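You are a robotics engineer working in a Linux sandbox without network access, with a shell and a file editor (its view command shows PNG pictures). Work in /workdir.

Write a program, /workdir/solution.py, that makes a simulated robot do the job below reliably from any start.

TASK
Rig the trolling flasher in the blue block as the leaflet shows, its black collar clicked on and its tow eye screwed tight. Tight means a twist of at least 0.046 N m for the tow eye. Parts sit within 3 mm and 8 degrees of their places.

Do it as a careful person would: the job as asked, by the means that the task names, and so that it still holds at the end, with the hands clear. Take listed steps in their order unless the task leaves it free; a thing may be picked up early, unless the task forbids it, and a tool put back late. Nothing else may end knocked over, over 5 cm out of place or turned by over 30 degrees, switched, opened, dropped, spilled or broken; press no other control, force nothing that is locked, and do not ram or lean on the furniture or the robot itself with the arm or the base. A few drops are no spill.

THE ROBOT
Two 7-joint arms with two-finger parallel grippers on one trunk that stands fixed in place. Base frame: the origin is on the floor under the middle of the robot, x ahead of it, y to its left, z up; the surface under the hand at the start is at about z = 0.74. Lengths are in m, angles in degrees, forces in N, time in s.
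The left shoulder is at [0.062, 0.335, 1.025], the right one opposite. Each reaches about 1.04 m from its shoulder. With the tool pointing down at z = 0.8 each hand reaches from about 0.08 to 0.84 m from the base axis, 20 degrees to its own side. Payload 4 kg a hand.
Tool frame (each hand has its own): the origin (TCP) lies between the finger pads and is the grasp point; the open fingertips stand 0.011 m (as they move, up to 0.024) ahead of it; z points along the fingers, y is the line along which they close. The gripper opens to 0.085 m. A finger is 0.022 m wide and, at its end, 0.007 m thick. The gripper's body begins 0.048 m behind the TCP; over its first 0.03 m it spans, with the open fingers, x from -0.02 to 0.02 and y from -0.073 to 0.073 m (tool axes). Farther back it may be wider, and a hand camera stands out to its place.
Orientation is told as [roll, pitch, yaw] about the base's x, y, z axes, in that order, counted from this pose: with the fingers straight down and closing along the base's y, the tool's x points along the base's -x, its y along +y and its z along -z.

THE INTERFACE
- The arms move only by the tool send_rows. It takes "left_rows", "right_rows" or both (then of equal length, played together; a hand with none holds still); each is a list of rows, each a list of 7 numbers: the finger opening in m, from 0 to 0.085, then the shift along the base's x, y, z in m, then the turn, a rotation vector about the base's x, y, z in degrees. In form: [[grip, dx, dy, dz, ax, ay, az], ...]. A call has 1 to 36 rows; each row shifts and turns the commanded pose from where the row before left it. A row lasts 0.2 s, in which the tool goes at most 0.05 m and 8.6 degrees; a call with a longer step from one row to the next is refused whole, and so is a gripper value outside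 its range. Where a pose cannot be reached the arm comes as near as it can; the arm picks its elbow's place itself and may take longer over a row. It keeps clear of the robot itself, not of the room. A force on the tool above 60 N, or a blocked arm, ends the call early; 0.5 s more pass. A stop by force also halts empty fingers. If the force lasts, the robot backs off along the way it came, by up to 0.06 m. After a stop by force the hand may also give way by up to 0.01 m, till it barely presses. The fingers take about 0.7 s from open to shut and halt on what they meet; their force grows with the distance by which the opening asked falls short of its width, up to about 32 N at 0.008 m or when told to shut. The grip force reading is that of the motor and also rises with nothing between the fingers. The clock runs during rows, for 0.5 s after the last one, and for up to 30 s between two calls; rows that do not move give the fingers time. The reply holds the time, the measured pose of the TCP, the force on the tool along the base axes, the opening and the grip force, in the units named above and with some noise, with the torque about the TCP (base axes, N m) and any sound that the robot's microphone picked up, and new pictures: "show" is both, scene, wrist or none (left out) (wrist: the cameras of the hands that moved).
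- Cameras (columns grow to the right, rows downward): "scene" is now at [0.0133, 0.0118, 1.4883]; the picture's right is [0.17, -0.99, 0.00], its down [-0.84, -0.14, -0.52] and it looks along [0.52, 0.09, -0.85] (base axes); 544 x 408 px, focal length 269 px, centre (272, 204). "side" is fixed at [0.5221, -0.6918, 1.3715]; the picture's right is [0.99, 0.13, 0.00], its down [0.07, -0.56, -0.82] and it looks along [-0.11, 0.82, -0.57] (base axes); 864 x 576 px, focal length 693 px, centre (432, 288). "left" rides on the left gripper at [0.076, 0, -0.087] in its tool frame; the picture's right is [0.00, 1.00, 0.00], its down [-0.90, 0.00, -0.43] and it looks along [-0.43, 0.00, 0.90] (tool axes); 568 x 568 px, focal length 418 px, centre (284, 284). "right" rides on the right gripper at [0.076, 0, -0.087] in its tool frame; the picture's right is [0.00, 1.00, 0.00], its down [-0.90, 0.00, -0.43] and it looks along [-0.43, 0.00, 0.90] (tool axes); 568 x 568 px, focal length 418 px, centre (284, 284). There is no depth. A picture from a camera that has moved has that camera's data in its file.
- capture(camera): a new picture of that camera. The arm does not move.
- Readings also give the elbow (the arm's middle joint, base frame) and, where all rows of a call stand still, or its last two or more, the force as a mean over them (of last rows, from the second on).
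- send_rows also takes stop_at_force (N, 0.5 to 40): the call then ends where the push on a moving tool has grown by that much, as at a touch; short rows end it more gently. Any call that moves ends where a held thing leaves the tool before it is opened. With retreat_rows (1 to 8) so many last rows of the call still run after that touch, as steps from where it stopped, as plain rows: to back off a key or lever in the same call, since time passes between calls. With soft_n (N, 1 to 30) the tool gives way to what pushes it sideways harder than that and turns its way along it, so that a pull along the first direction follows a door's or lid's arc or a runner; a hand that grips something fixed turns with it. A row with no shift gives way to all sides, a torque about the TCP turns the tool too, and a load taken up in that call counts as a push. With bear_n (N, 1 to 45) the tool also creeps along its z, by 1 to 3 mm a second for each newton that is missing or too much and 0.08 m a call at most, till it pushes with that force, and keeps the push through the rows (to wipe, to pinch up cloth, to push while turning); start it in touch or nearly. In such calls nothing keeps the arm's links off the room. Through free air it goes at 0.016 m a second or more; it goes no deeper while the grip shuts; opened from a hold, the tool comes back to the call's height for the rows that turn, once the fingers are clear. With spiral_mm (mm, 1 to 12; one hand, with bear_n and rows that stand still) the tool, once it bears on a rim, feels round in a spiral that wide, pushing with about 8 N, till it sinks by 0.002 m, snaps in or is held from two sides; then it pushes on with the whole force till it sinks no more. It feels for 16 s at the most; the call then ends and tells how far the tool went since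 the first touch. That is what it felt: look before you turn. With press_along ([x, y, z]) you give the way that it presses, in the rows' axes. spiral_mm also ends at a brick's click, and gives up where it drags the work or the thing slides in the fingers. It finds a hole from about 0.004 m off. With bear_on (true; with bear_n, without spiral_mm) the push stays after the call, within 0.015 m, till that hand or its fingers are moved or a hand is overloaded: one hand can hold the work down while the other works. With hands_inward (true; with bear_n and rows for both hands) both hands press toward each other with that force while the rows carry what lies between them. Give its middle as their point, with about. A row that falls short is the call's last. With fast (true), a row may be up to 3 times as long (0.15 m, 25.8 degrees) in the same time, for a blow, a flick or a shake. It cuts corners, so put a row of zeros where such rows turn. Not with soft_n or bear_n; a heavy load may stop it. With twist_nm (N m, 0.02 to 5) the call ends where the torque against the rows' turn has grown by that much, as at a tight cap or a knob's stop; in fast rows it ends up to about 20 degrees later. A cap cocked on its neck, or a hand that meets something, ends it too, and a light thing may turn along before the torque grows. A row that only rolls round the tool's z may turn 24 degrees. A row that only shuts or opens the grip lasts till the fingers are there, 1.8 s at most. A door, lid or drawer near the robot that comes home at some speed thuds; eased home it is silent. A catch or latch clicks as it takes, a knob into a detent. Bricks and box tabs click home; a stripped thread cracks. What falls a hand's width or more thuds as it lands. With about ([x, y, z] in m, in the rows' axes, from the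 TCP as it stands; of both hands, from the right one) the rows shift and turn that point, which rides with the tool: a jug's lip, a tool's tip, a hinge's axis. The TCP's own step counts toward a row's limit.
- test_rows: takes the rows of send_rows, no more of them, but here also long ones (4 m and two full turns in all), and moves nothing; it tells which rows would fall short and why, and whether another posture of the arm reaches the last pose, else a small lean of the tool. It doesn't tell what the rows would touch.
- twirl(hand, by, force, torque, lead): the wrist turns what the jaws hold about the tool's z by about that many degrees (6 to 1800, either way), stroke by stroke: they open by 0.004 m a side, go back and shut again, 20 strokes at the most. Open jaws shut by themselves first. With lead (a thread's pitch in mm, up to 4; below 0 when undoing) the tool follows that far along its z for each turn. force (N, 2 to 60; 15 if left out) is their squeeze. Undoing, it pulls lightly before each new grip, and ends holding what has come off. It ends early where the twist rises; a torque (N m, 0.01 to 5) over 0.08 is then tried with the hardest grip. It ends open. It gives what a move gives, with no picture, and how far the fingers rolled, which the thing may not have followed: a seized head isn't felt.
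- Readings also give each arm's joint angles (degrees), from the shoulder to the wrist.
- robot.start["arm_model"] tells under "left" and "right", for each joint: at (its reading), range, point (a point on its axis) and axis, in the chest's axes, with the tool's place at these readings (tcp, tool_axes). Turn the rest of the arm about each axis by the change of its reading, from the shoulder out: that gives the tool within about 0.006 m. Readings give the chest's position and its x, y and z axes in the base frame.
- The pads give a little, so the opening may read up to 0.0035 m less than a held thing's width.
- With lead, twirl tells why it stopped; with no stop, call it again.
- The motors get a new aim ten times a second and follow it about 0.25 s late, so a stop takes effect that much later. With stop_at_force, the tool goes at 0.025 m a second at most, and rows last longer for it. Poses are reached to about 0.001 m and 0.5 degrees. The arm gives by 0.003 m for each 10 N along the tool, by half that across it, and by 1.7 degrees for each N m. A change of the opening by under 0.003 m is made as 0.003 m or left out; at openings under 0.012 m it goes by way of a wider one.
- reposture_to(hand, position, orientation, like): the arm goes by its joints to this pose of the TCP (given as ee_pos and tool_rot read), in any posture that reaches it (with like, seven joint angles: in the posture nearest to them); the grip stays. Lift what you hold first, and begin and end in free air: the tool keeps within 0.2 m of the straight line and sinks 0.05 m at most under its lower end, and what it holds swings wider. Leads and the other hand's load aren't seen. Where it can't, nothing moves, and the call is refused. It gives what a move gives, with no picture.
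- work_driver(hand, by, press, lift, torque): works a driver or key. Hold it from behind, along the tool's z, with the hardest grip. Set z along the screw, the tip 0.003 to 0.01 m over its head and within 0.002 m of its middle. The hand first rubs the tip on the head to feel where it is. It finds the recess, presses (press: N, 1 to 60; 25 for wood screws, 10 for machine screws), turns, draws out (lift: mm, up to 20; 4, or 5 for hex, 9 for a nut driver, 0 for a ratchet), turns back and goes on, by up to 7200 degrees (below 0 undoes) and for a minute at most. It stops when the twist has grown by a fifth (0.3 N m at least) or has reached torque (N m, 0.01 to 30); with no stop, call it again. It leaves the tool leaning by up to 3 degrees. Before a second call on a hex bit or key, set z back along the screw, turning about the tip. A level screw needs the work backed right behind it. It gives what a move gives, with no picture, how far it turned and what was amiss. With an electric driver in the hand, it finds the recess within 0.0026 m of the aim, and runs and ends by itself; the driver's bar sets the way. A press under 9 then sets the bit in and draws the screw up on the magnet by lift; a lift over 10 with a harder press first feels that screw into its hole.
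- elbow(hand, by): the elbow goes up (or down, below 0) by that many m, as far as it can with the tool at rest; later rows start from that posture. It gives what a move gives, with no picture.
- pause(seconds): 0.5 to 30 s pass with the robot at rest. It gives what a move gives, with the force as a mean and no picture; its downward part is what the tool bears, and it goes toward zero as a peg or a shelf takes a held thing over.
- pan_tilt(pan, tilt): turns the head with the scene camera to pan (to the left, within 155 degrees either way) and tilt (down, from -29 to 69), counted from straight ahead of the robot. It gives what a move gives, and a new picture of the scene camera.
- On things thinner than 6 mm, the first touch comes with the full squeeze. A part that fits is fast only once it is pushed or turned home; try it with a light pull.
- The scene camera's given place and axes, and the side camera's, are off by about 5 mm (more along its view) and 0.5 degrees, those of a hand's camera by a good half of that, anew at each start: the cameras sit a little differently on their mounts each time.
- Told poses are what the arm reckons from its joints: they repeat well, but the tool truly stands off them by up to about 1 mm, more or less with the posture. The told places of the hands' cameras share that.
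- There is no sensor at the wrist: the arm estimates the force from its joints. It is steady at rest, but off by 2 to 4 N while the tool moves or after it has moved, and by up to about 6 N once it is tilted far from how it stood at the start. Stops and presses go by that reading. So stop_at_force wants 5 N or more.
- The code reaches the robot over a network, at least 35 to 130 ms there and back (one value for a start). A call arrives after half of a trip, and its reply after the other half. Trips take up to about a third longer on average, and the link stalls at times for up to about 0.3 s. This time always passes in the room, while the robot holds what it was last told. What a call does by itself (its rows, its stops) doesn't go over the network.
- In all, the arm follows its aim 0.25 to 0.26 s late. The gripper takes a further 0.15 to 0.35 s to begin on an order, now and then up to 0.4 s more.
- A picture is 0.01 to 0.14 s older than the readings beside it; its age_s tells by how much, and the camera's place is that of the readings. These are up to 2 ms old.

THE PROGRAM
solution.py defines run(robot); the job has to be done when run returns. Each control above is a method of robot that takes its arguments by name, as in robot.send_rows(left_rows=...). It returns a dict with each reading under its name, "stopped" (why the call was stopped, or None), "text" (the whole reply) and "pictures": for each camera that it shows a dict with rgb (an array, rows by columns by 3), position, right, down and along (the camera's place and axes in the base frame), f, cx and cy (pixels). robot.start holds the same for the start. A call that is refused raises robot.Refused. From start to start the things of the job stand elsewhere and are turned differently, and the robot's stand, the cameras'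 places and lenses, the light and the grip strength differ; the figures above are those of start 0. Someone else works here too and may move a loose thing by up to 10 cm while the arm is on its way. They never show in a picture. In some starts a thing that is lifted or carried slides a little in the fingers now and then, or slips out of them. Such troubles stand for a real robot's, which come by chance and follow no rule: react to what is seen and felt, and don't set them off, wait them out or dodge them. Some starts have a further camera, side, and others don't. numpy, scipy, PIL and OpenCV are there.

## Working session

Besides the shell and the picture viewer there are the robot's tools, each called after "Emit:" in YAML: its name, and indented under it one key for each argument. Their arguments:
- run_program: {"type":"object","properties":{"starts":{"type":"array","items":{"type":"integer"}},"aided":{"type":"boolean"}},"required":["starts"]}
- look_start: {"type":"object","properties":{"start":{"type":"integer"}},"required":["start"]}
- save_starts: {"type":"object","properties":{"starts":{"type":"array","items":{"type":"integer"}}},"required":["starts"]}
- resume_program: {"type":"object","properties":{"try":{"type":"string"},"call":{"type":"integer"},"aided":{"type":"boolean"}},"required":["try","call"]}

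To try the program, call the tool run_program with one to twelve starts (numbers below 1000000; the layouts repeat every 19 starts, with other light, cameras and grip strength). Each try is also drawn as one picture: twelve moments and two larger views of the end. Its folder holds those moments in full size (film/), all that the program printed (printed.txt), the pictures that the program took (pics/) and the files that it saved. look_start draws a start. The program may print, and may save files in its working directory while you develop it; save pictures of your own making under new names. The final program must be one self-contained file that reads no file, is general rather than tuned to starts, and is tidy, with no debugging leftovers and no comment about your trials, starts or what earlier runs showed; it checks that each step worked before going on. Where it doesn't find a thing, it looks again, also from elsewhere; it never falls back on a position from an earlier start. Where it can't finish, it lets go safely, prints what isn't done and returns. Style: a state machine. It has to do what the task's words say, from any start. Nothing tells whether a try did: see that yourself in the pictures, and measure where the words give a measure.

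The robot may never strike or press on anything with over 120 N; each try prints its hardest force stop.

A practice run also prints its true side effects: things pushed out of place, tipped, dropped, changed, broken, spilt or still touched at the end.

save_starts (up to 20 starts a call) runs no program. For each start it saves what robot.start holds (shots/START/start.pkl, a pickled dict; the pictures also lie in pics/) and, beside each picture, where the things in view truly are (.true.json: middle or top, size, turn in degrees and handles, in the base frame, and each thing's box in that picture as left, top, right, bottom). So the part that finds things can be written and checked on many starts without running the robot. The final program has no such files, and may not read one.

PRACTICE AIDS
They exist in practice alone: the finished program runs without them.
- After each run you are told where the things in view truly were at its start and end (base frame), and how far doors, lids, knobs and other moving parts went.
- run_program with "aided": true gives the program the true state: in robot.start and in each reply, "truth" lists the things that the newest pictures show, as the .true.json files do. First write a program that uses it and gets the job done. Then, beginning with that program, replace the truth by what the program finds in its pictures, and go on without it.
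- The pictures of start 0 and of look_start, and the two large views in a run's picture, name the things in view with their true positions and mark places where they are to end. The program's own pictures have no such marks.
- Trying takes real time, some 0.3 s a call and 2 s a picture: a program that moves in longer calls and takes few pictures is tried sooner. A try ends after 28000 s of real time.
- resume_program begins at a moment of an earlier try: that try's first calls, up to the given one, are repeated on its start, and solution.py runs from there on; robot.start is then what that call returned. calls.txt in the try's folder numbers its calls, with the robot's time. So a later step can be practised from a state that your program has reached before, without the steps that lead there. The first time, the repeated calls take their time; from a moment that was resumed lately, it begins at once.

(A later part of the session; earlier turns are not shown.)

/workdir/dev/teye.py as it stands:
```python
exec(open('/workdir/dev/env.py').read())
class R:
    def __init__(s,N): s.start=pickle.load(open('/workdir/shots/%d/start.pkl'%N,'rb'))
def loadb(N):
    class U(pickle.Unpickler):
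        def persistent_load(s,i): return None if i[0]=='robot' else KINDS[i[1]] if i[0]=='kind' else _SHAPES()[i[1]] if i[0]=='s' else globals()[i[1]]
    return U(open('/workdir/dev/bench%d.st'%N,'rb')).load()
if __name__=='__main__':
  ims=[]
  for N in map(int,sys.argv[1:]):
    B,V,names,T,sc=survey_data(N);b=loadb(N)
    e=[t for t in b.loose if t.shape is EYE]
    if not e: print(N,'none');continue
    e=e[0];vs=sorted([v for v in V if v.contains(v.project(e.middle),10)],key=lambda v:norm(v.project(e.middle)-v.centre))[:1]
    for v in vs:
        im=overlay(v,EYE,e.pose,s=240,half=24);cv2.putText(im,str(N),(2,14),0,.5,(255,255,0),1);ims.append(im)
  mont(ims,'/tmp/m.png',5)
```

```bash
cd /workdir && grep -n "lean\|felt" runs/028_start200/log.txt runs/028_start200/moves.log | head -30; grep -n "lean\|felt" runs/027_start200/log.txt runs/027_start200/moves.log | head -30; cat dev/dbg.py | head -60
```

```text
runs/028_start200/log.txt:1:#148 rotor disc star [0.5242 0.0622 0.8228] lean 0.3 yaw 1.8 d [-0.1 -0.1 -0.5] rot [ 0.2 -0.1  0.5] share 0.516 TRUE err [0.2 2.2 1.6] tilt 1 yaw -87.0
runs/028_start200/log.txt:2:#149 rotor leaf carrier [0.5232 0.0615 0.8687] lean 0.5 yaw 97.5 d [ 0.1  0.2 -0.5] rot [-0.4  0.2  6.3] share 0.468 TRUE err [0.2 1.5 0.7] tilt 1 yaw -81.0
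runs/028_start200/log.txt:3:    lean 4.1 l t 1512.4 [0.5053 0.1692 0.8737] [-80  52] F [1.5, -2.1, 1.2] o 0.0853   
runs/028_start200/log.txt:5:    felt l t 1531.4 [0.5264 0.0613 1.0035] [-90   0] F [0.1, -1.0, -0.1] o 0.0125 [-0.2  0.2 -0.1]  
runs/028_start200/log.txt:7:#150 rotor disc star [0.5255 0.0623 0.8231] lean 0.2 yaw 2.4 d [1.3 0.1 0.3] rot [0.3 0.2 0.6] share 0.511 TRUE err [-0.5  2.3  1.9] tilt 0 yaw -87.0
runs/028_start200/log.txt:8:#151 rotor leaf carrier [0.5254 0.0612 0.8687] lean 1.2 yaw 97.4 d [ 2.2 -0.3 -0. ] rot [ 0.1  1.3 -0.1] share 0.417 TRUE err [0.2 1.2 0.7] tilt 0 yaw -82.0
runs/028_start200/log.txt:9:    lean -1.6 l t 1545.6 [0.5062 0.1695 0.8732] [-80  52] F [1.5, -1.2, 1.6] o 0.0853   
runs/028_start200/log.txt:11:    felt l t 1566.6 [0.5254 0.0612 1.003 ] [-90   0] F [0.2, -0.9, 0.2] o 0.0125 [-0.3  0.1 -0.6]  
runs/028_start200/log.txt:13:#152 rotor disc star [0.5246 0.0624 0.8232] lean 0.3 yaw 2.2 d [-0.9  0.   0.1] rot [-0.3 -0.3 -0.2] share 0.531 TRUE err [0.6 2.4 2. ] tilt 1 yaw -87.0
runs/028_start200/log.txt:14:#153 rotor leaf carrier [0.5235 0.0611 0.8685] lean 0.4 yaw 97.8 d [-1.9 -0.1 -0.2] rot [-0.  -1.3  0.3] share 0.474 TRUE err [0.6 1.1 0.5] tilt 1 yaw -82.0
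runs/028_start200/log.txt:15:    lean 3.2 l t 1580.8 [0.506  0.1697 0.8736] [-80  52] F [2.2, -2.6, 0.8] o 0.0853   
runs/028_start200/log.txt:17:    felt l t 1598.3 [0.5272 0.061  1.0036] [-90   0] F [-0.1, -2.1, 1.1] o 0.0125 [ 0.  -0.1  0. ]  
runs/028_start200/log.txt:19:#154 rotor disc star [0.5259 0.0622 0.8227] lean 0.2 yaw 2.4 d [ 1.2 -0.2 -0.5] rot [0.2 0.3 0.2] share 0.517 TRUE err [-0.2  2.2  1.5] tilt 1 yaw -87.0
runs/028_start200/log.txt:20:#155 rotor leaf carrier [0.5259 0.0612 0.8686] lean 0.7 yaw 97.9 d [2.4 0.1 0.1] rot [0.3 0.9 0.1] share 0.413 TRUE err [-0.3  1.2  0.6] tilt 1 yaw -82.0
runs/028_start200/log.txt:21:    lean -2.1 l t 1612.7 [0.5064 0.1697 0.8737] [-80  52] F [2.1, -0.8, 0.6] o 0.0848   
runs/028_start200/log.txt:23:    felt l t 1630.8 [0.5258 0.0608 1.0038] [-90   0] F [-0.4, -1.0, 0.6] o 0.0125 [-0.4 -0.3  0.2]  
runs/028_start200/log.txt:25:#156 rotor disc star [0.5257 0.0622 0.823 ] lean 0.4 yaw 2.3 d [-0.2 -0.1  0.3] rot [-0.3 -0.  -0.1] share 0.523 TRUE err [0.7 2.2 1.8] tilt 0 yaw -87.0
runs/028_start200/log.txt:26:#157 rotor leaf carrier [0.5247 0.0616 0.8691] lean 0.2 yaw 98.5 d [-1.2  0.3  0.5] rot [-0.1 -0.6  0.7] share 0.445 TRUE err [-0.3  1.5  1.1] tilt 0 yaw -82.0
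runs/028_start200/log.txt:27:    lean -0.7 l t 1645.1 [0.5064 0.169  0.8736] [-80  52] F [1.2, -2.1, 0.0] o 0.0853   
runs/027_start200/log.txt:1:#148 rotor disc star [0.5243 0.0624 0.8231] lean 0.4 yaw 1.8 d [-0.1  0.1 -0.3] rot [ 0.1 -0.1  0.6] share 0.536 TRUE err [0.3 2.4 1.9] tilt 1 yaw -87.0
runs/027_start200/log.txt:2:#149 rotor leaf carrier [0.5229 0.0615 0.8686] lean 0.6 yaw 96.7 d [-0.1  0.2 -0.7] rot [-0.4  0.9  5.5] share 0.469 TRUE err [-0.2  1.4  0.6] tilt 1 yaw -81.0
runs/027_start200/log.txt:3:    lean 4.0 l t 1512.5 [0.505  0.1696 0.8735] [-80  52] F [0.4, -1.3, 1.1] o 0.0853   
runs/027_start200/log.txt:5:    felt l t 1529.8 [0.5255 0.0613 1.003 ] [-90   0] F [-0.2, -1.5, 0.1] o 0.0125 [ 0.2  0.2 -0.6]  
runs/027_start200/log.txt:7:#150 rotor disc star [0.5242 0.0622 0.8231] lean 0.4 yaw 1.7 d [-0.1 -0.2  0.1] rot [-0.   0.2 -0.1] share 0.515 TRUE err [0.2 2.2 1.9] tilt 1 yaw -87.0
runs/027_start200/log.txt:8:#151 rotor leaf carrier [0.5228 0.0612 0.8685] lean 0.6 yaw 97.7 d [-0.1 -0.3 -0.1] rot [-0.2 -0.8  1. ] share 0.488 TRUE err [-0.1  1.1  0.5] tilt 1 yaw -82.0
runs/027_start200/log.txt:9:    lean 4.0 l t 1543.9 [0.5061 0.1694 0.8738] [-80  52] F [0.9, -1.6, -0.1] o 0.0848   
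runs/027_start200/log.txt:11:    felt l t 1561.7 [0.5248 0.0611 1.0039] [-90   0] F [-1.0, -1.5, 1.4] o 0.0125 [-0.3  0.   0.3]  
runs/027_start200/log.txt:13:#152 rotor disc star [0.5242 0.0624 0.8231] lean 0.3 yaw 1.8 d [-0.   0.2 -0. ] rot [ 0.1 -0.3  0.1] share 0.516 TRUE err [0.2 2.4 1.9] tilt 1 yaw -87.0
runs/027_start200/log.txt:14:#153 rotor leaf carrier [0.5228 0.0612 0.8684] lean 0.5 yaw 97.7 d [ 0.  -0.  -0.1] rot [ 0.2  0.1 -0. ] share 0.510 TRUE err [-0.1  1.1  0.4] tilt 1 yaw -82.0
runs/027_start200/log.txt:15:    lean 4.1 l t 1576.0 [0.5061 0.1694 0.8732] [-80  52] F [1.7, -2.1, 0.7] o 0.0853   
runs/027_start200/log.txt:17:    felt l t 1593.7 [0.5255 0.0612 1.0029] [-90   0] F [-0.7, -0.9, 2.5] o 0.0125 [ 0.2  0.1 -0.7]  
runs/027_start200/log.txt:19:#154 rotor disc star [0.524  0.0622 0.8229] lean 0.5 yaw 2.0 d [-0.1 -0.2 -0.2] rot [-0.2 -0.1  0.1] share 0.523 TRUE err [0.  2.2 1.7] tilt 1 yaw -87.0
runs/027_start200/log.txt:20:#155 rotor leaf carrier [0.5227 0.0613 0.8686] lean 0.6 yaw 97.8 d [-0.1  0.1  0.2] rot [ 0.1 -0.2  0.1] share 0.482 TRUE err [-0.2  1.2  0.6] tilt 1 yaw -82.0
runs/027_start200/log.txt:21:    lean 4.2 l t 1608.0 [0.5061 0.1693 0.8729] [-80  52] F [2.4, -1.3, 0.5] o 0.0848   
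runs/027_start200/log.txt:23:    felt l t 1625.5 [0.5253 0.0613 1.0037] [-90   0] F [0.5, -1.8, 0.6] o 0.0125 [0.1 0.2 0.1]  
runs/027_start200/log.txt:25:#156 rotor disc star [0.524  0.0623 0.823 ] lean 0.4 yaw 2.0 d [-0.1  0.1  0.1] rot [ 0.1 -0.   0. ] share 0.525 TRUE err [-0.   2.3  1.8] tilt 1 yaw -87.0
runs/027_start200/log.txt:26:#157 rotor leaf carrier [0.5226 0.0612 0.8684] lean 0.4 yaw 97.6 d [-0.1 -0.1 -0.2] rot [ 0.   0.1 -0.1] share 0.487 TRUE err [-0.3  1.1  0.4] tilt 1 yaw -82.0
runs/027_start200/log.txt:27:    lean 4.2 l t 1640.2 [0.5059 0.1696 0.8735] [-80  52] F [-0.4, -0.9, -1.4] o 0.0853   
runs/027_start200/log.txt:29:    felt l t 1658.2 [0.5251 0.0613 1.0034] [-90   0] F [0.0, -1.3, 0.3] o 0.0125 [-0.1  0.2 -0.2]  
runs/027_start200/log.txt:31:#158 rotor disc star [0.5244 0.0624 0.8233] lean 0.1 yaw 1.6 d [0.4 0.1 0.3] rot [ 0.3  0.4 -0.4] share 0.534 TRUE err [0.4 2.4 2.1] tilt 1 yaw -87.0
runs/027_start200/log.txt:32:#159 rotor leaf carrier [0.5231 0.0612 0.8685] lean 0.5 yaw 97.7 d [0.5 0.  0.1] rot [ 0.  -0.1  0. ] share 0.514 TRUE err [0.2 1.1 0.5] tilt 1 yaw -82.0
runs/027_start200/log.txt:33:    lean 4.1 l t 1672.2 [0.5061 0.1692 0.8737] [-80  52] F [2.3, -0.3, 0.7] o 0.0848   
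runs/027_start200/log.txt:35:    felt l t 1689.8 [0.5258 0.0614 1.0039] [-90   0] F [-0.1, -1.1, 0.1] o 0.0125 [0.4 0.3 0.3]  
runs/027_start200/log.txt:37:#160 rotor disc star [0.5255 0.0623 0.8231] lean 0.0 yaw 2.2 d [ 1.1 -0.1 -0.2] rot [ 0.  -0.1  0.5] share 0.516 TRUE err [-0.5  2.3  1.9] tilt 0 yaw -87.0
runs/027_start200/log.txt:38:#161 rotor leaf carrier [0.5253 0.0611 0.8684] lean 1.1 yaw 97.3 d [ 2.2 -0.1 -0.1] rot [-0.1  1.5 -0.4] share 0.444 TRUE err [0.1 1.1 0.4] tilt 0 yaw -82.0
runs/027_start200/log.txt:39:    lean -0.7 l t 1704.2 [0.5065 0.17   0.8735] [-80  52] F [1.7, -1.8, -0.2] o 0.0853   


# ---- development helpers
import pickle, os, io
np.set_printoptions(precision=4,suppress=True,linewidth=160)
def say(*a):
    print(*a,file=open('log.txt','a'))
def keep(view,name):
    cv2.imwrite(name+'.png',view.rgb[...,::-1])
    pickle.dump(dict(f=view.f,cx=view.centre[0]+.5,cy=view.centre[1]+.5,cam=(view.camera.p,view.camera.R),tool=None if view.tool is None else (view.tool.p,view.tool.R),opening=view.opening),open(name+'.pkl','wb'))
def loadv(name):
    name=name[:-4] if name[-4:] in('.png','.pkl') else name
    d=pickle.load(open(name+'.pkl','rb'));d['rgb']=cv2.imread(name+'.png')[...,::-1].copy()
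    return View(d,Pose(*d['cam']),d['tool'] and Pose(*d['tool']),d['opening'])
_n=[0]
def note(tag,thing,prior,share,views):
    _n[0]+=1
    if thing is None:
        say('#%03d'%_n[0],tag,'NOTHING')
        for i,v in enumerate(views): keep(v,'v%03d%s_%s_nothing'%(_n[0],'abcdefghijklmnopqrstuvwxyz'[i],tag))
        return
    k=thing.kind;h=UP*k.hold
    d='' if prior is None else 'd %s rot %s'%(np.round((thing.pose(h)-prior(h))/MM,1),np.round(np.degrees(rotvec(thing.pose.R@prior.R.T)),1))
    say('#%03d'%_n[0],tag,k.name,np.round(thing.pose(h),4),'lean %.1f yaw %.1f'%(lean(thing.pose.axis),thing.pose.yaw),d,'share %.3f'%share,truth_of(tag,thing))
    for i,v in enumerate(views):
        name='v%03d%s_%s_%s'%(_n[0],'abcdefghijklmnopqrstuvwxyz'[i],tag.replace(' ',''),k.name.replace(' ',''))
        keep(v,name);pickle.dump((k.name,thing.pose.p,thing.pose.R,None if prior is None else (prior.p,prior.R)),open(name+'.fit','wb'))
_T={}
_NAMES={'green rig bead':'green bead','red rig bead':'red bead','rotor leaf':'leaf','flasher shaft':'shaft','star collar':'collar'}
def truth_of(tag,thing):
    try:
        pose=_T['arm'].pose@thing.pose if tag in('held','slid') else thing.pose
        name='shaft' if thing.kind.name=='rod' else thing.kind.name
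        m=pose(KINDS[name].shape.middle)
        c=[t for t in _T.get('truth') or [] if _NAMES.get(t['name'],t['name'])==name and 'centre' in t]
        if not c or tag=='survey': return ''
        t=min(c,key=lambda t:norm(m-t['centre']))
        return 'TRUE err %s tilt %s yaw %s'%(np.round((m-t['centre'])/MM,1),t.get('tilt'),t.get('yaw'))
    except Exception as e: return repr(e)
def log(a,tag='',tgt=None):
    r=a.reply;n=a.name;_T['arm']=a
    say('   ',tag,n[0],'t',r['t'],np.round(a.pose.p,4),np.round(hand_angles(a.pose.R)).astype(int),'F',r[n+'_force'],'o',r[n+'_opening'],'' if tgt is None else np.round((a.pose.p-tgt.p)*1000,1),(r.get('stopped') or '')[:40],extra(r))
def extra(r):
    return ' | '.join(l for l in r.get('text','').splitlines() if not l.startswith(('t:','left_','right_','chest','head pan','stopped','hardest')) and 'joints allow' not in l)[:200]
class Counted:
    def __init__(s,robot,n=0): s._r=robot;s.n=n;s.start=robot.start;s.Refused=robot.Refused
    def __getattr__(s,k):
        f=getattr(s._r,k)
        def g(**kw):
            try: r=f(**kw)
            except s.Refused as e:
                say('    [REFUSED %s]'%k,str(e)[:300],{a:np.round(b,2).tolist() if isinstance(b,list) else b for a,b in kw.items() if 'rows' not in a});raise
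            s.n+=1
            if r.get('pictures') and r.get('truth'):
                _T['truth']=r['truth'];pickle.dump((s.n,r.get('t'),r['truth']),open('truth.log','ab'))
            if k in('send_rows','reposture_to','elbow','twirl'):
                pickle.dump((s.n,k,kw,{a:b for a,b in r.items() if a not in('pictures','truth')}),open('moves.log','ab'))
                if r['stopped'] and 'as much as was asked' not in r['stopped']: say('    [STOP %d]'%s.n,r['stopped'][:200],r['left_elbow'],r['right_elbow'])
                if 'heard' in r['text']: say('    [%d t=%s]'%(s.n,r['t']),[l for l in r['text'].splitlines() if 'heard' in l])
            return r
```

```bash
cd /workdir && cat dev/kinsim.py | head -60; grep -n "draw" dev/kinlib.py; sed -n 296,345p src/g_job.py
```

```text
exec(open('/workdir/dev/kinlib.py').read())
for N in map(int,sys.argv[1:]):
    t0=time.time();r,job=make(N)
    state=job.next_part;LOG.clear();n=0
    while state and n<160:
        try:
            if state==job.next_part and len(job.rig)<18: LOG.append('| '+ORDER[len(job.rig)][:7]+':')
            state=state();n+=1
        except Trouble as e:
            LOG.append('\n  TROUBLE %s in %s %s lean %.0f\n'%(e,state.__name__,job.part.middle.round(3),lean(job.part.pose.axis)))
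            if state==job.finish or len(job.rig)==0: break
            job.arm.load=None;job.leave(job.arm);job.part.pose=Pose(job.shaft.pose(UP*job.stack_height()),job.shaft.pose.R);job.part.slot=0;state=job.count_in()
    print(N,'%.0fs hops %d'%(time.time()-t0,r.hops),' '.join(LOG).replace('shut ','').replace('settled ','>'),flush=True)
43:HOOD.draw=lambda *a:0
            raise Trouble("the %s is not where it was" % part.kind.name)
        for stand in self.stands(part.shape) if part.perched else ():
            if norm(stand.pose.p - part.pose.p) < 0.015:
                stand.pose = pose
        part.measured, part.pose = norm(pose(part.shape.middle) - part.middle) < 0.012, pose
        return True

    def take(self):
        arm, part, grasp = self.arm, self.part, self.grasp
        part.pose = grasp.pose
        pose, up = part.pose @ grasp.tool, grasp.way_off
        arm.grip = grasp.opening
        arm.move(pose.shifted(up * (arm.aim.p[2] - pose.p[2])), rest=2)
        arm.settle(pose.shifted(up * (0.026 if part.flat else 0.016)), grasp.pinch, rise=6 * MM)
        arrived = arm.slide(up * ((pose.p - arm.pose.p) @ up), step=0.003, stop_at_force=10)
        if not arrived and arm.pose.p[2] > pose.p[2] + 2.5 * MM:
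            raise Trouble("the fingers met something beside the %s" % part.kind.name)
        arm.set_grip(0.0, rest=3)
        log(arm, "shut", pose)
        leeway = 0.003 if grasp.final or part.flat else 0.0075
        if not max(-0.004, -grasp.width / 2) < arm.opening - grasp.width < leeway:
            arm.set_grip(max(arm.opening + 0.006, grasp.opening), rest=3)
            raise Trouble("the %s is not between the fingers" % part.kind.name)
        held = arm.pose.inverse() @ part.pose
        arm.load, arm.held, arm.width = part, held.shifted([0, -held(grasp.spot)[1], 0]), arm.opening
        self.check_hold([arm.look(*self.way_up(up), step=0.012)])
        return self.place()

    def way_up(self, up):
        """The poses that lift the held part. One from near the table's edge is drawn in over the board as it rises."""
        arm, board = self.arm, self.bench.board
        loosened, risen = arm.aim.shifted(up * 0.01), arm.aim.shifted(UP * 0.028)
        for inward in np.arange(min(0.08, EDGY - self.bench.half[0] - board.local(self.part.middle)[0]), 0.01, -0.02):
            path = [loosened, risen, risen.shifted(board.R @ [inward, 0, 0.017])]
            if self.clear(arm, spread(path[1:]), 0.003) and self.roomy(arm, arm.chain.follow(arm.joints, spread(path))):
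                log(arm, "inward %.0f" % (inward / MM))
                return path
        return loosened, arm.aim.shifted(up * 0.045)

    def place(self):
        """The state that puts the held part in its place, or down if it is not yet due or needs another grip."""
        if not (self.grasp.final and self.is_due(self.part)):
            return self.lay_aside()
        return {SHAFT: self.stand_shaft, LEAF: self.slot_leaf, EYE: self.start_eye}.get(self.part.shape, self.thread)

    def check_hold(self, views):
        """Measures how the part sits between the fingers, where it may have slid."""
        arm, shape, spot = self.arm, self.part.shape, self.grasp.spot
        if self.part.kind.perch:
            return
```

```bash
cd /workdir && (time timeout 550 python3 dev/kinsim.py 11) 2>&1 | tail -30
```

```text
Traceback (most recent call last):
  File "/workdir/dev/kinsim.py", line 8, in <module>
    state=state();n+=1
  File "/workdir/src/g_job.py", line 1010, in check_rig
    self.measure_foot(views)
    ~~~~~~~~~~~~~~~~~^^^^^^^
  File "/workdir/src/g_job.py", line 1024, in measure_foot
    view.covered |= thing.shape.draw(view, thing.pose)
                    ~~~~~~~~~~~~~~~~^^^^^^^^^^^^^^^^^^
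  File "/workdir/src/c_shapes.py", line 158, in draw
    mask = np.zeros(view.size[::-1], np.uint8) if mask is None else mask
                    ^^^^^^^^^
AttributeError: 'V' object has no attribute 'size'

real	1m57.114s
user	1m54.843s
sys	0m0.953s
```

```bash
cd /workdir && cat dev/kinlib.py | sed -n 20,75p
```

```text
                for p in spread([s.p[n],g])[1:]:
                    q=s.ch[n].solve(s.q[n],p,12)
                    if q is None or np.any(abs(q)>s.ch[n].limits[:,1]): raise Trouble('row fails %s %s %s'%(n,s.q[n].round(),p.p))
                    s.q[n]=q
                s.p[n]=g;s.o[n]=row[0] if row[0]>0 else s.job.grasp.width
        return s.reply()
    def pause(s,**kw): return s.reply()
    def twirl(s,**kw): return {**s.reply(),'stopped':'torque asked for'}
    def reposture_to(s,hand,position,orientation,like):
        p=Pose(position,Rotation.from_euler('xyz',orientation,degrees=True).as_matrix()@FINGERS_DOWN)
        q=s.ch[hand].solve(np.array(like),p,20);s.hops+=1
        z=min(s.ch[hand].forward(e)[0].p[2] for e in np.linspace(s.q[hand],q,9))
        if z<min(p.p[2],s.p[hand].p[2])-.05: print('   !! sinks');raise s.Refused()
        s.q[hand]=q;s.p[hand]=p;return s.reply()
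class V:
    covered=0
    def in_hand(s): return s
def _look(self,*poses,**kw): self.move(*poses,rest=1,**kw);return V()
Arm.look=_look
fit=lambda shape,pose,*a,**k:(pose,1.0)
best_move=lambda shape,pose,*a,**k:pose
Rigger.find_again=lambda self,thing,views:thing.pose
presence=lambda *a:1
HOOD.draw=lambda *a:0
Rigger.measure_spinner=lambda self,t,v:t.pose
Rigger.check_rim_hold=lambda *a:None
_low=Rigger.lower
def _lower(self,distance,down=-UP,**k):
    st=sys._getframe(1).f_code.co_name
    if st=='lower_on_shaft' and sys._getframe(2).f_code.co_name=='start_eye': distance-=.009
    elif st in('put_back','set_down'): distance-=.001
    elif st in('stand_shaft',) or k.get('force')==6: distance-=.004
    return _low(self,distance,down,**k)
Rigger.lower=_lower
note=lambda *a:None
LOG=[]
def log(a,tag='',tgt=None):
    if tag in('shut','settled','set down','touch') or tag.startswith(('turned','back','in ','swung')):
        az,t=hand_angles(a.pose.R);LOG.append('%s %s(%d,%d)'%(tag,a.name[0],az,t))
def make(N):
    r=Sim(N);job=r.job=Rigger(r);job.bench=loadb(N);[setattr(t,'measured',False) for t in job.bench.loose];job.block=[t for t in job.bench.fixtures if t.shape is BLOCK][0]
    return r,job
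```

```bash
cd /workdir && sed -i "s/^HOOD.draw=lambda \*a:0/HOOD.draw=lambda *a:0;Rigger.measure_foot=lambda *a:None/; s/tag.startswith(('turned','back','in ','swung'))/tag.startswith(('turned','back','in ','swung','inward'))/" dev/kinlib.py && nproc && for n in 6 7 11 16; do (timeout 550 python3 dev/kinsim.py $n > /tmp/k$n.txt 2>&1 &) ; done; sleep 280; cat /tmp/k6.txt /tmp/k7.txt /tmp/k11.txt /tmp/k16.txt
```

```text
2
The flasher is rigged.
6 254s hops 82 | shaft: r(-89,-32) in 22.5 r(89,58) | keel we: r(14,51) >r(74,52) | green b: l(-105,52) >l(-75,51) | star bu: l(-108,52) >l(-75,51) | disc st: l(-89,52) >l(-90,51) | collar: l(-105,51) >l(-75,51) | red bea: l(14,52) >l(-75,51) | leaf ca: l(-65,51) >l(-75,51) | core tu: l(0,52) >l(-80,51) | leaf: r(0,-8) in 1.0 r(0,-7) | leaf: r(-4,-8) in 1.0 r(89,-7) | leaf: r(-1,-8) in 1.0 r(-90,-8) | leaf: r(-2,-8) in 1.0 r(179,-8) | leaf ho: l(-109,46) inward 74 l(-109,46) >l(-75,51) | red bea: l(-120,52) inward 60 l(-120,52) >l(-80,51) | nose co: l(-90,51) >l(-80,51) | green b: r(104,52) inward 24 r(104,52) >r(74,52) | tow eye: r(9,-7) set down r(-5,61) r(-10,0)
The flasher is rigged.
7 254s hops 83 | shaft: l(-90,-32) in 22.5 l(-89,57) | keel we: l(-165,51) >l(-94,51) | green b: l(44,52) >l(-84,51) | star bu: l(0,-35) inward 80 l(0,-35) set down l(6,-33) l(-112,-23) set down l(-133,61) l(-131,51) >l(-89,51) | disc st: l(-45,0) set down l(-39,-2) | disc st: l(-90,51) >l(-89,51) | collar: l(-90,52) >l(-89,51) | red bea: l(-114,51) >l(-89,51) | leaf ca: l(-70,51) >l(-104,52) | core tu: l(-1,51) >l(-89,51) | leaf: r(0,-8) in 1.0 r(0,-8) | leaf: r(0,-8) in 1.0 r(90,-7) | leaf: r(-1,-8) in 1.0 r(-89,-8) | leaf: r(-1,-8) in 1.0 r(-179,-7) | leaf ho: l(-93,52) inward 25 l(-93,52) >l(-89,51) | red bea: l(-120,51) >l(-89,51) | nose co: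 l(-90,52) >l(-89,51) | green b: l(-120,51) inward 21 l(-120,51) >l(-89,51) | tow eye: l(-108,57) inward 13 l(-108,57) set down l(-92,-9) l(-92,0)
The flasher is rigged.
11 233s hops 82 | shaft: r(-90,-32) in 22.5 r(89,58) | keel we: r(74,51) >r(74,52) | green b: r(89,52) >r(69,52) | star bu: r(69,52) >r(74,52) | disc st: r(0,51) >r(89,52) | collar: r(104,52) inward 56 r(104,52) >r(74,52) | red bea: l(14,51) >l(-15,52) | leaf ca: l(-167,24) inward 80 l(-167,24) set down l(-76,49) l(-61,52) >l(-15,52) | core tu: l(0,52) >l(-20,52) | leaf: r(0,-8) in 1.0 r(0,-7) | leaf: r(-2,-8) in 1.0 r(89,-7) | leaf: r(-2,-7) in 1.0 r(-90,-8) | leaf: r(-2,-8) in 1.0 r(179,-8) | leaf ho: r(58,52) >r(69,52) | red bea: r(104,51) inward 59 r(104,51) >r(64,52) | nose co: r(89,51) >r(69,52) | green b: r(74,52) >r(64,52) | tow eye: r(-121,-23) set down r(99,61) r(98,0) inward 19 r(98,0)
The flasher is rigged.
16 244s hops 89 | shaft: r(-90,-32) in 22.5 r(89,57) | keel we: r(119,51) inward 51 r(119,51) >r(89,51) | green b: l(-30,52) >l(-90,52) | star bu: r(85,51) >r(89,51) | disc st: l(-90,52) >l(-90,52) | collar: l(-120,51) inward 36 l(-120,51) >l(-90,52) | red bea: l(-90,52) >l(-90,52) | leaf ca: l(-90,51) >l(-90,52) | core tu: l(0,51) >l(-90,52) | leaf: r(0,-8) in 1.0 r(0,-8) | leaf: r(-3,-8) in 1.0 r(89,-8) | leaf: r(0,-8) in 1.0 r(-90,-7) | leaf: r(-1,-8) in 1.0 r(179,-7) | leaf ho: r(-144,24) inward 51 r(-144,24) >r(84,51) | red bea: r(74,52) >r(84,51) | nose co: l(-90,52) >l(-90,52) | green b: r(0,0) inward 72 r(0,0) set down r(-23,-1) r(96,52) >r(89,51) | tow eye: r(179,-7) inward 15 r(179,-7) set down r(123,61) r(97,0)
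```

```bash
cd /workdir && python3 dev/strip.py && wc -l solution.py && cp solution.py dev/bak/final_029.py && mkdir -p dev/bak/src_029 && cp src/*.py dev/bak/src_029/ && grep -n "open(\|log(\|note(\|checkpoint\|truth" solution.py | head
```

```text
unused in edges 563 {'eye'}
unused in edges 585 {'eye'}
undefined set()
2757 lines; 0 over 120; 33 dropped
2756 solution.py
1043:    r, g, b = np.moveaxis(np.log(np.asarray(rgb, np.float32) + 6), -1, 0)
1351:        red = np.concatenate([np.log(sample(view.rgb, view.project(points))[..., 0] + 6.0) for view in views], axis=1)
```

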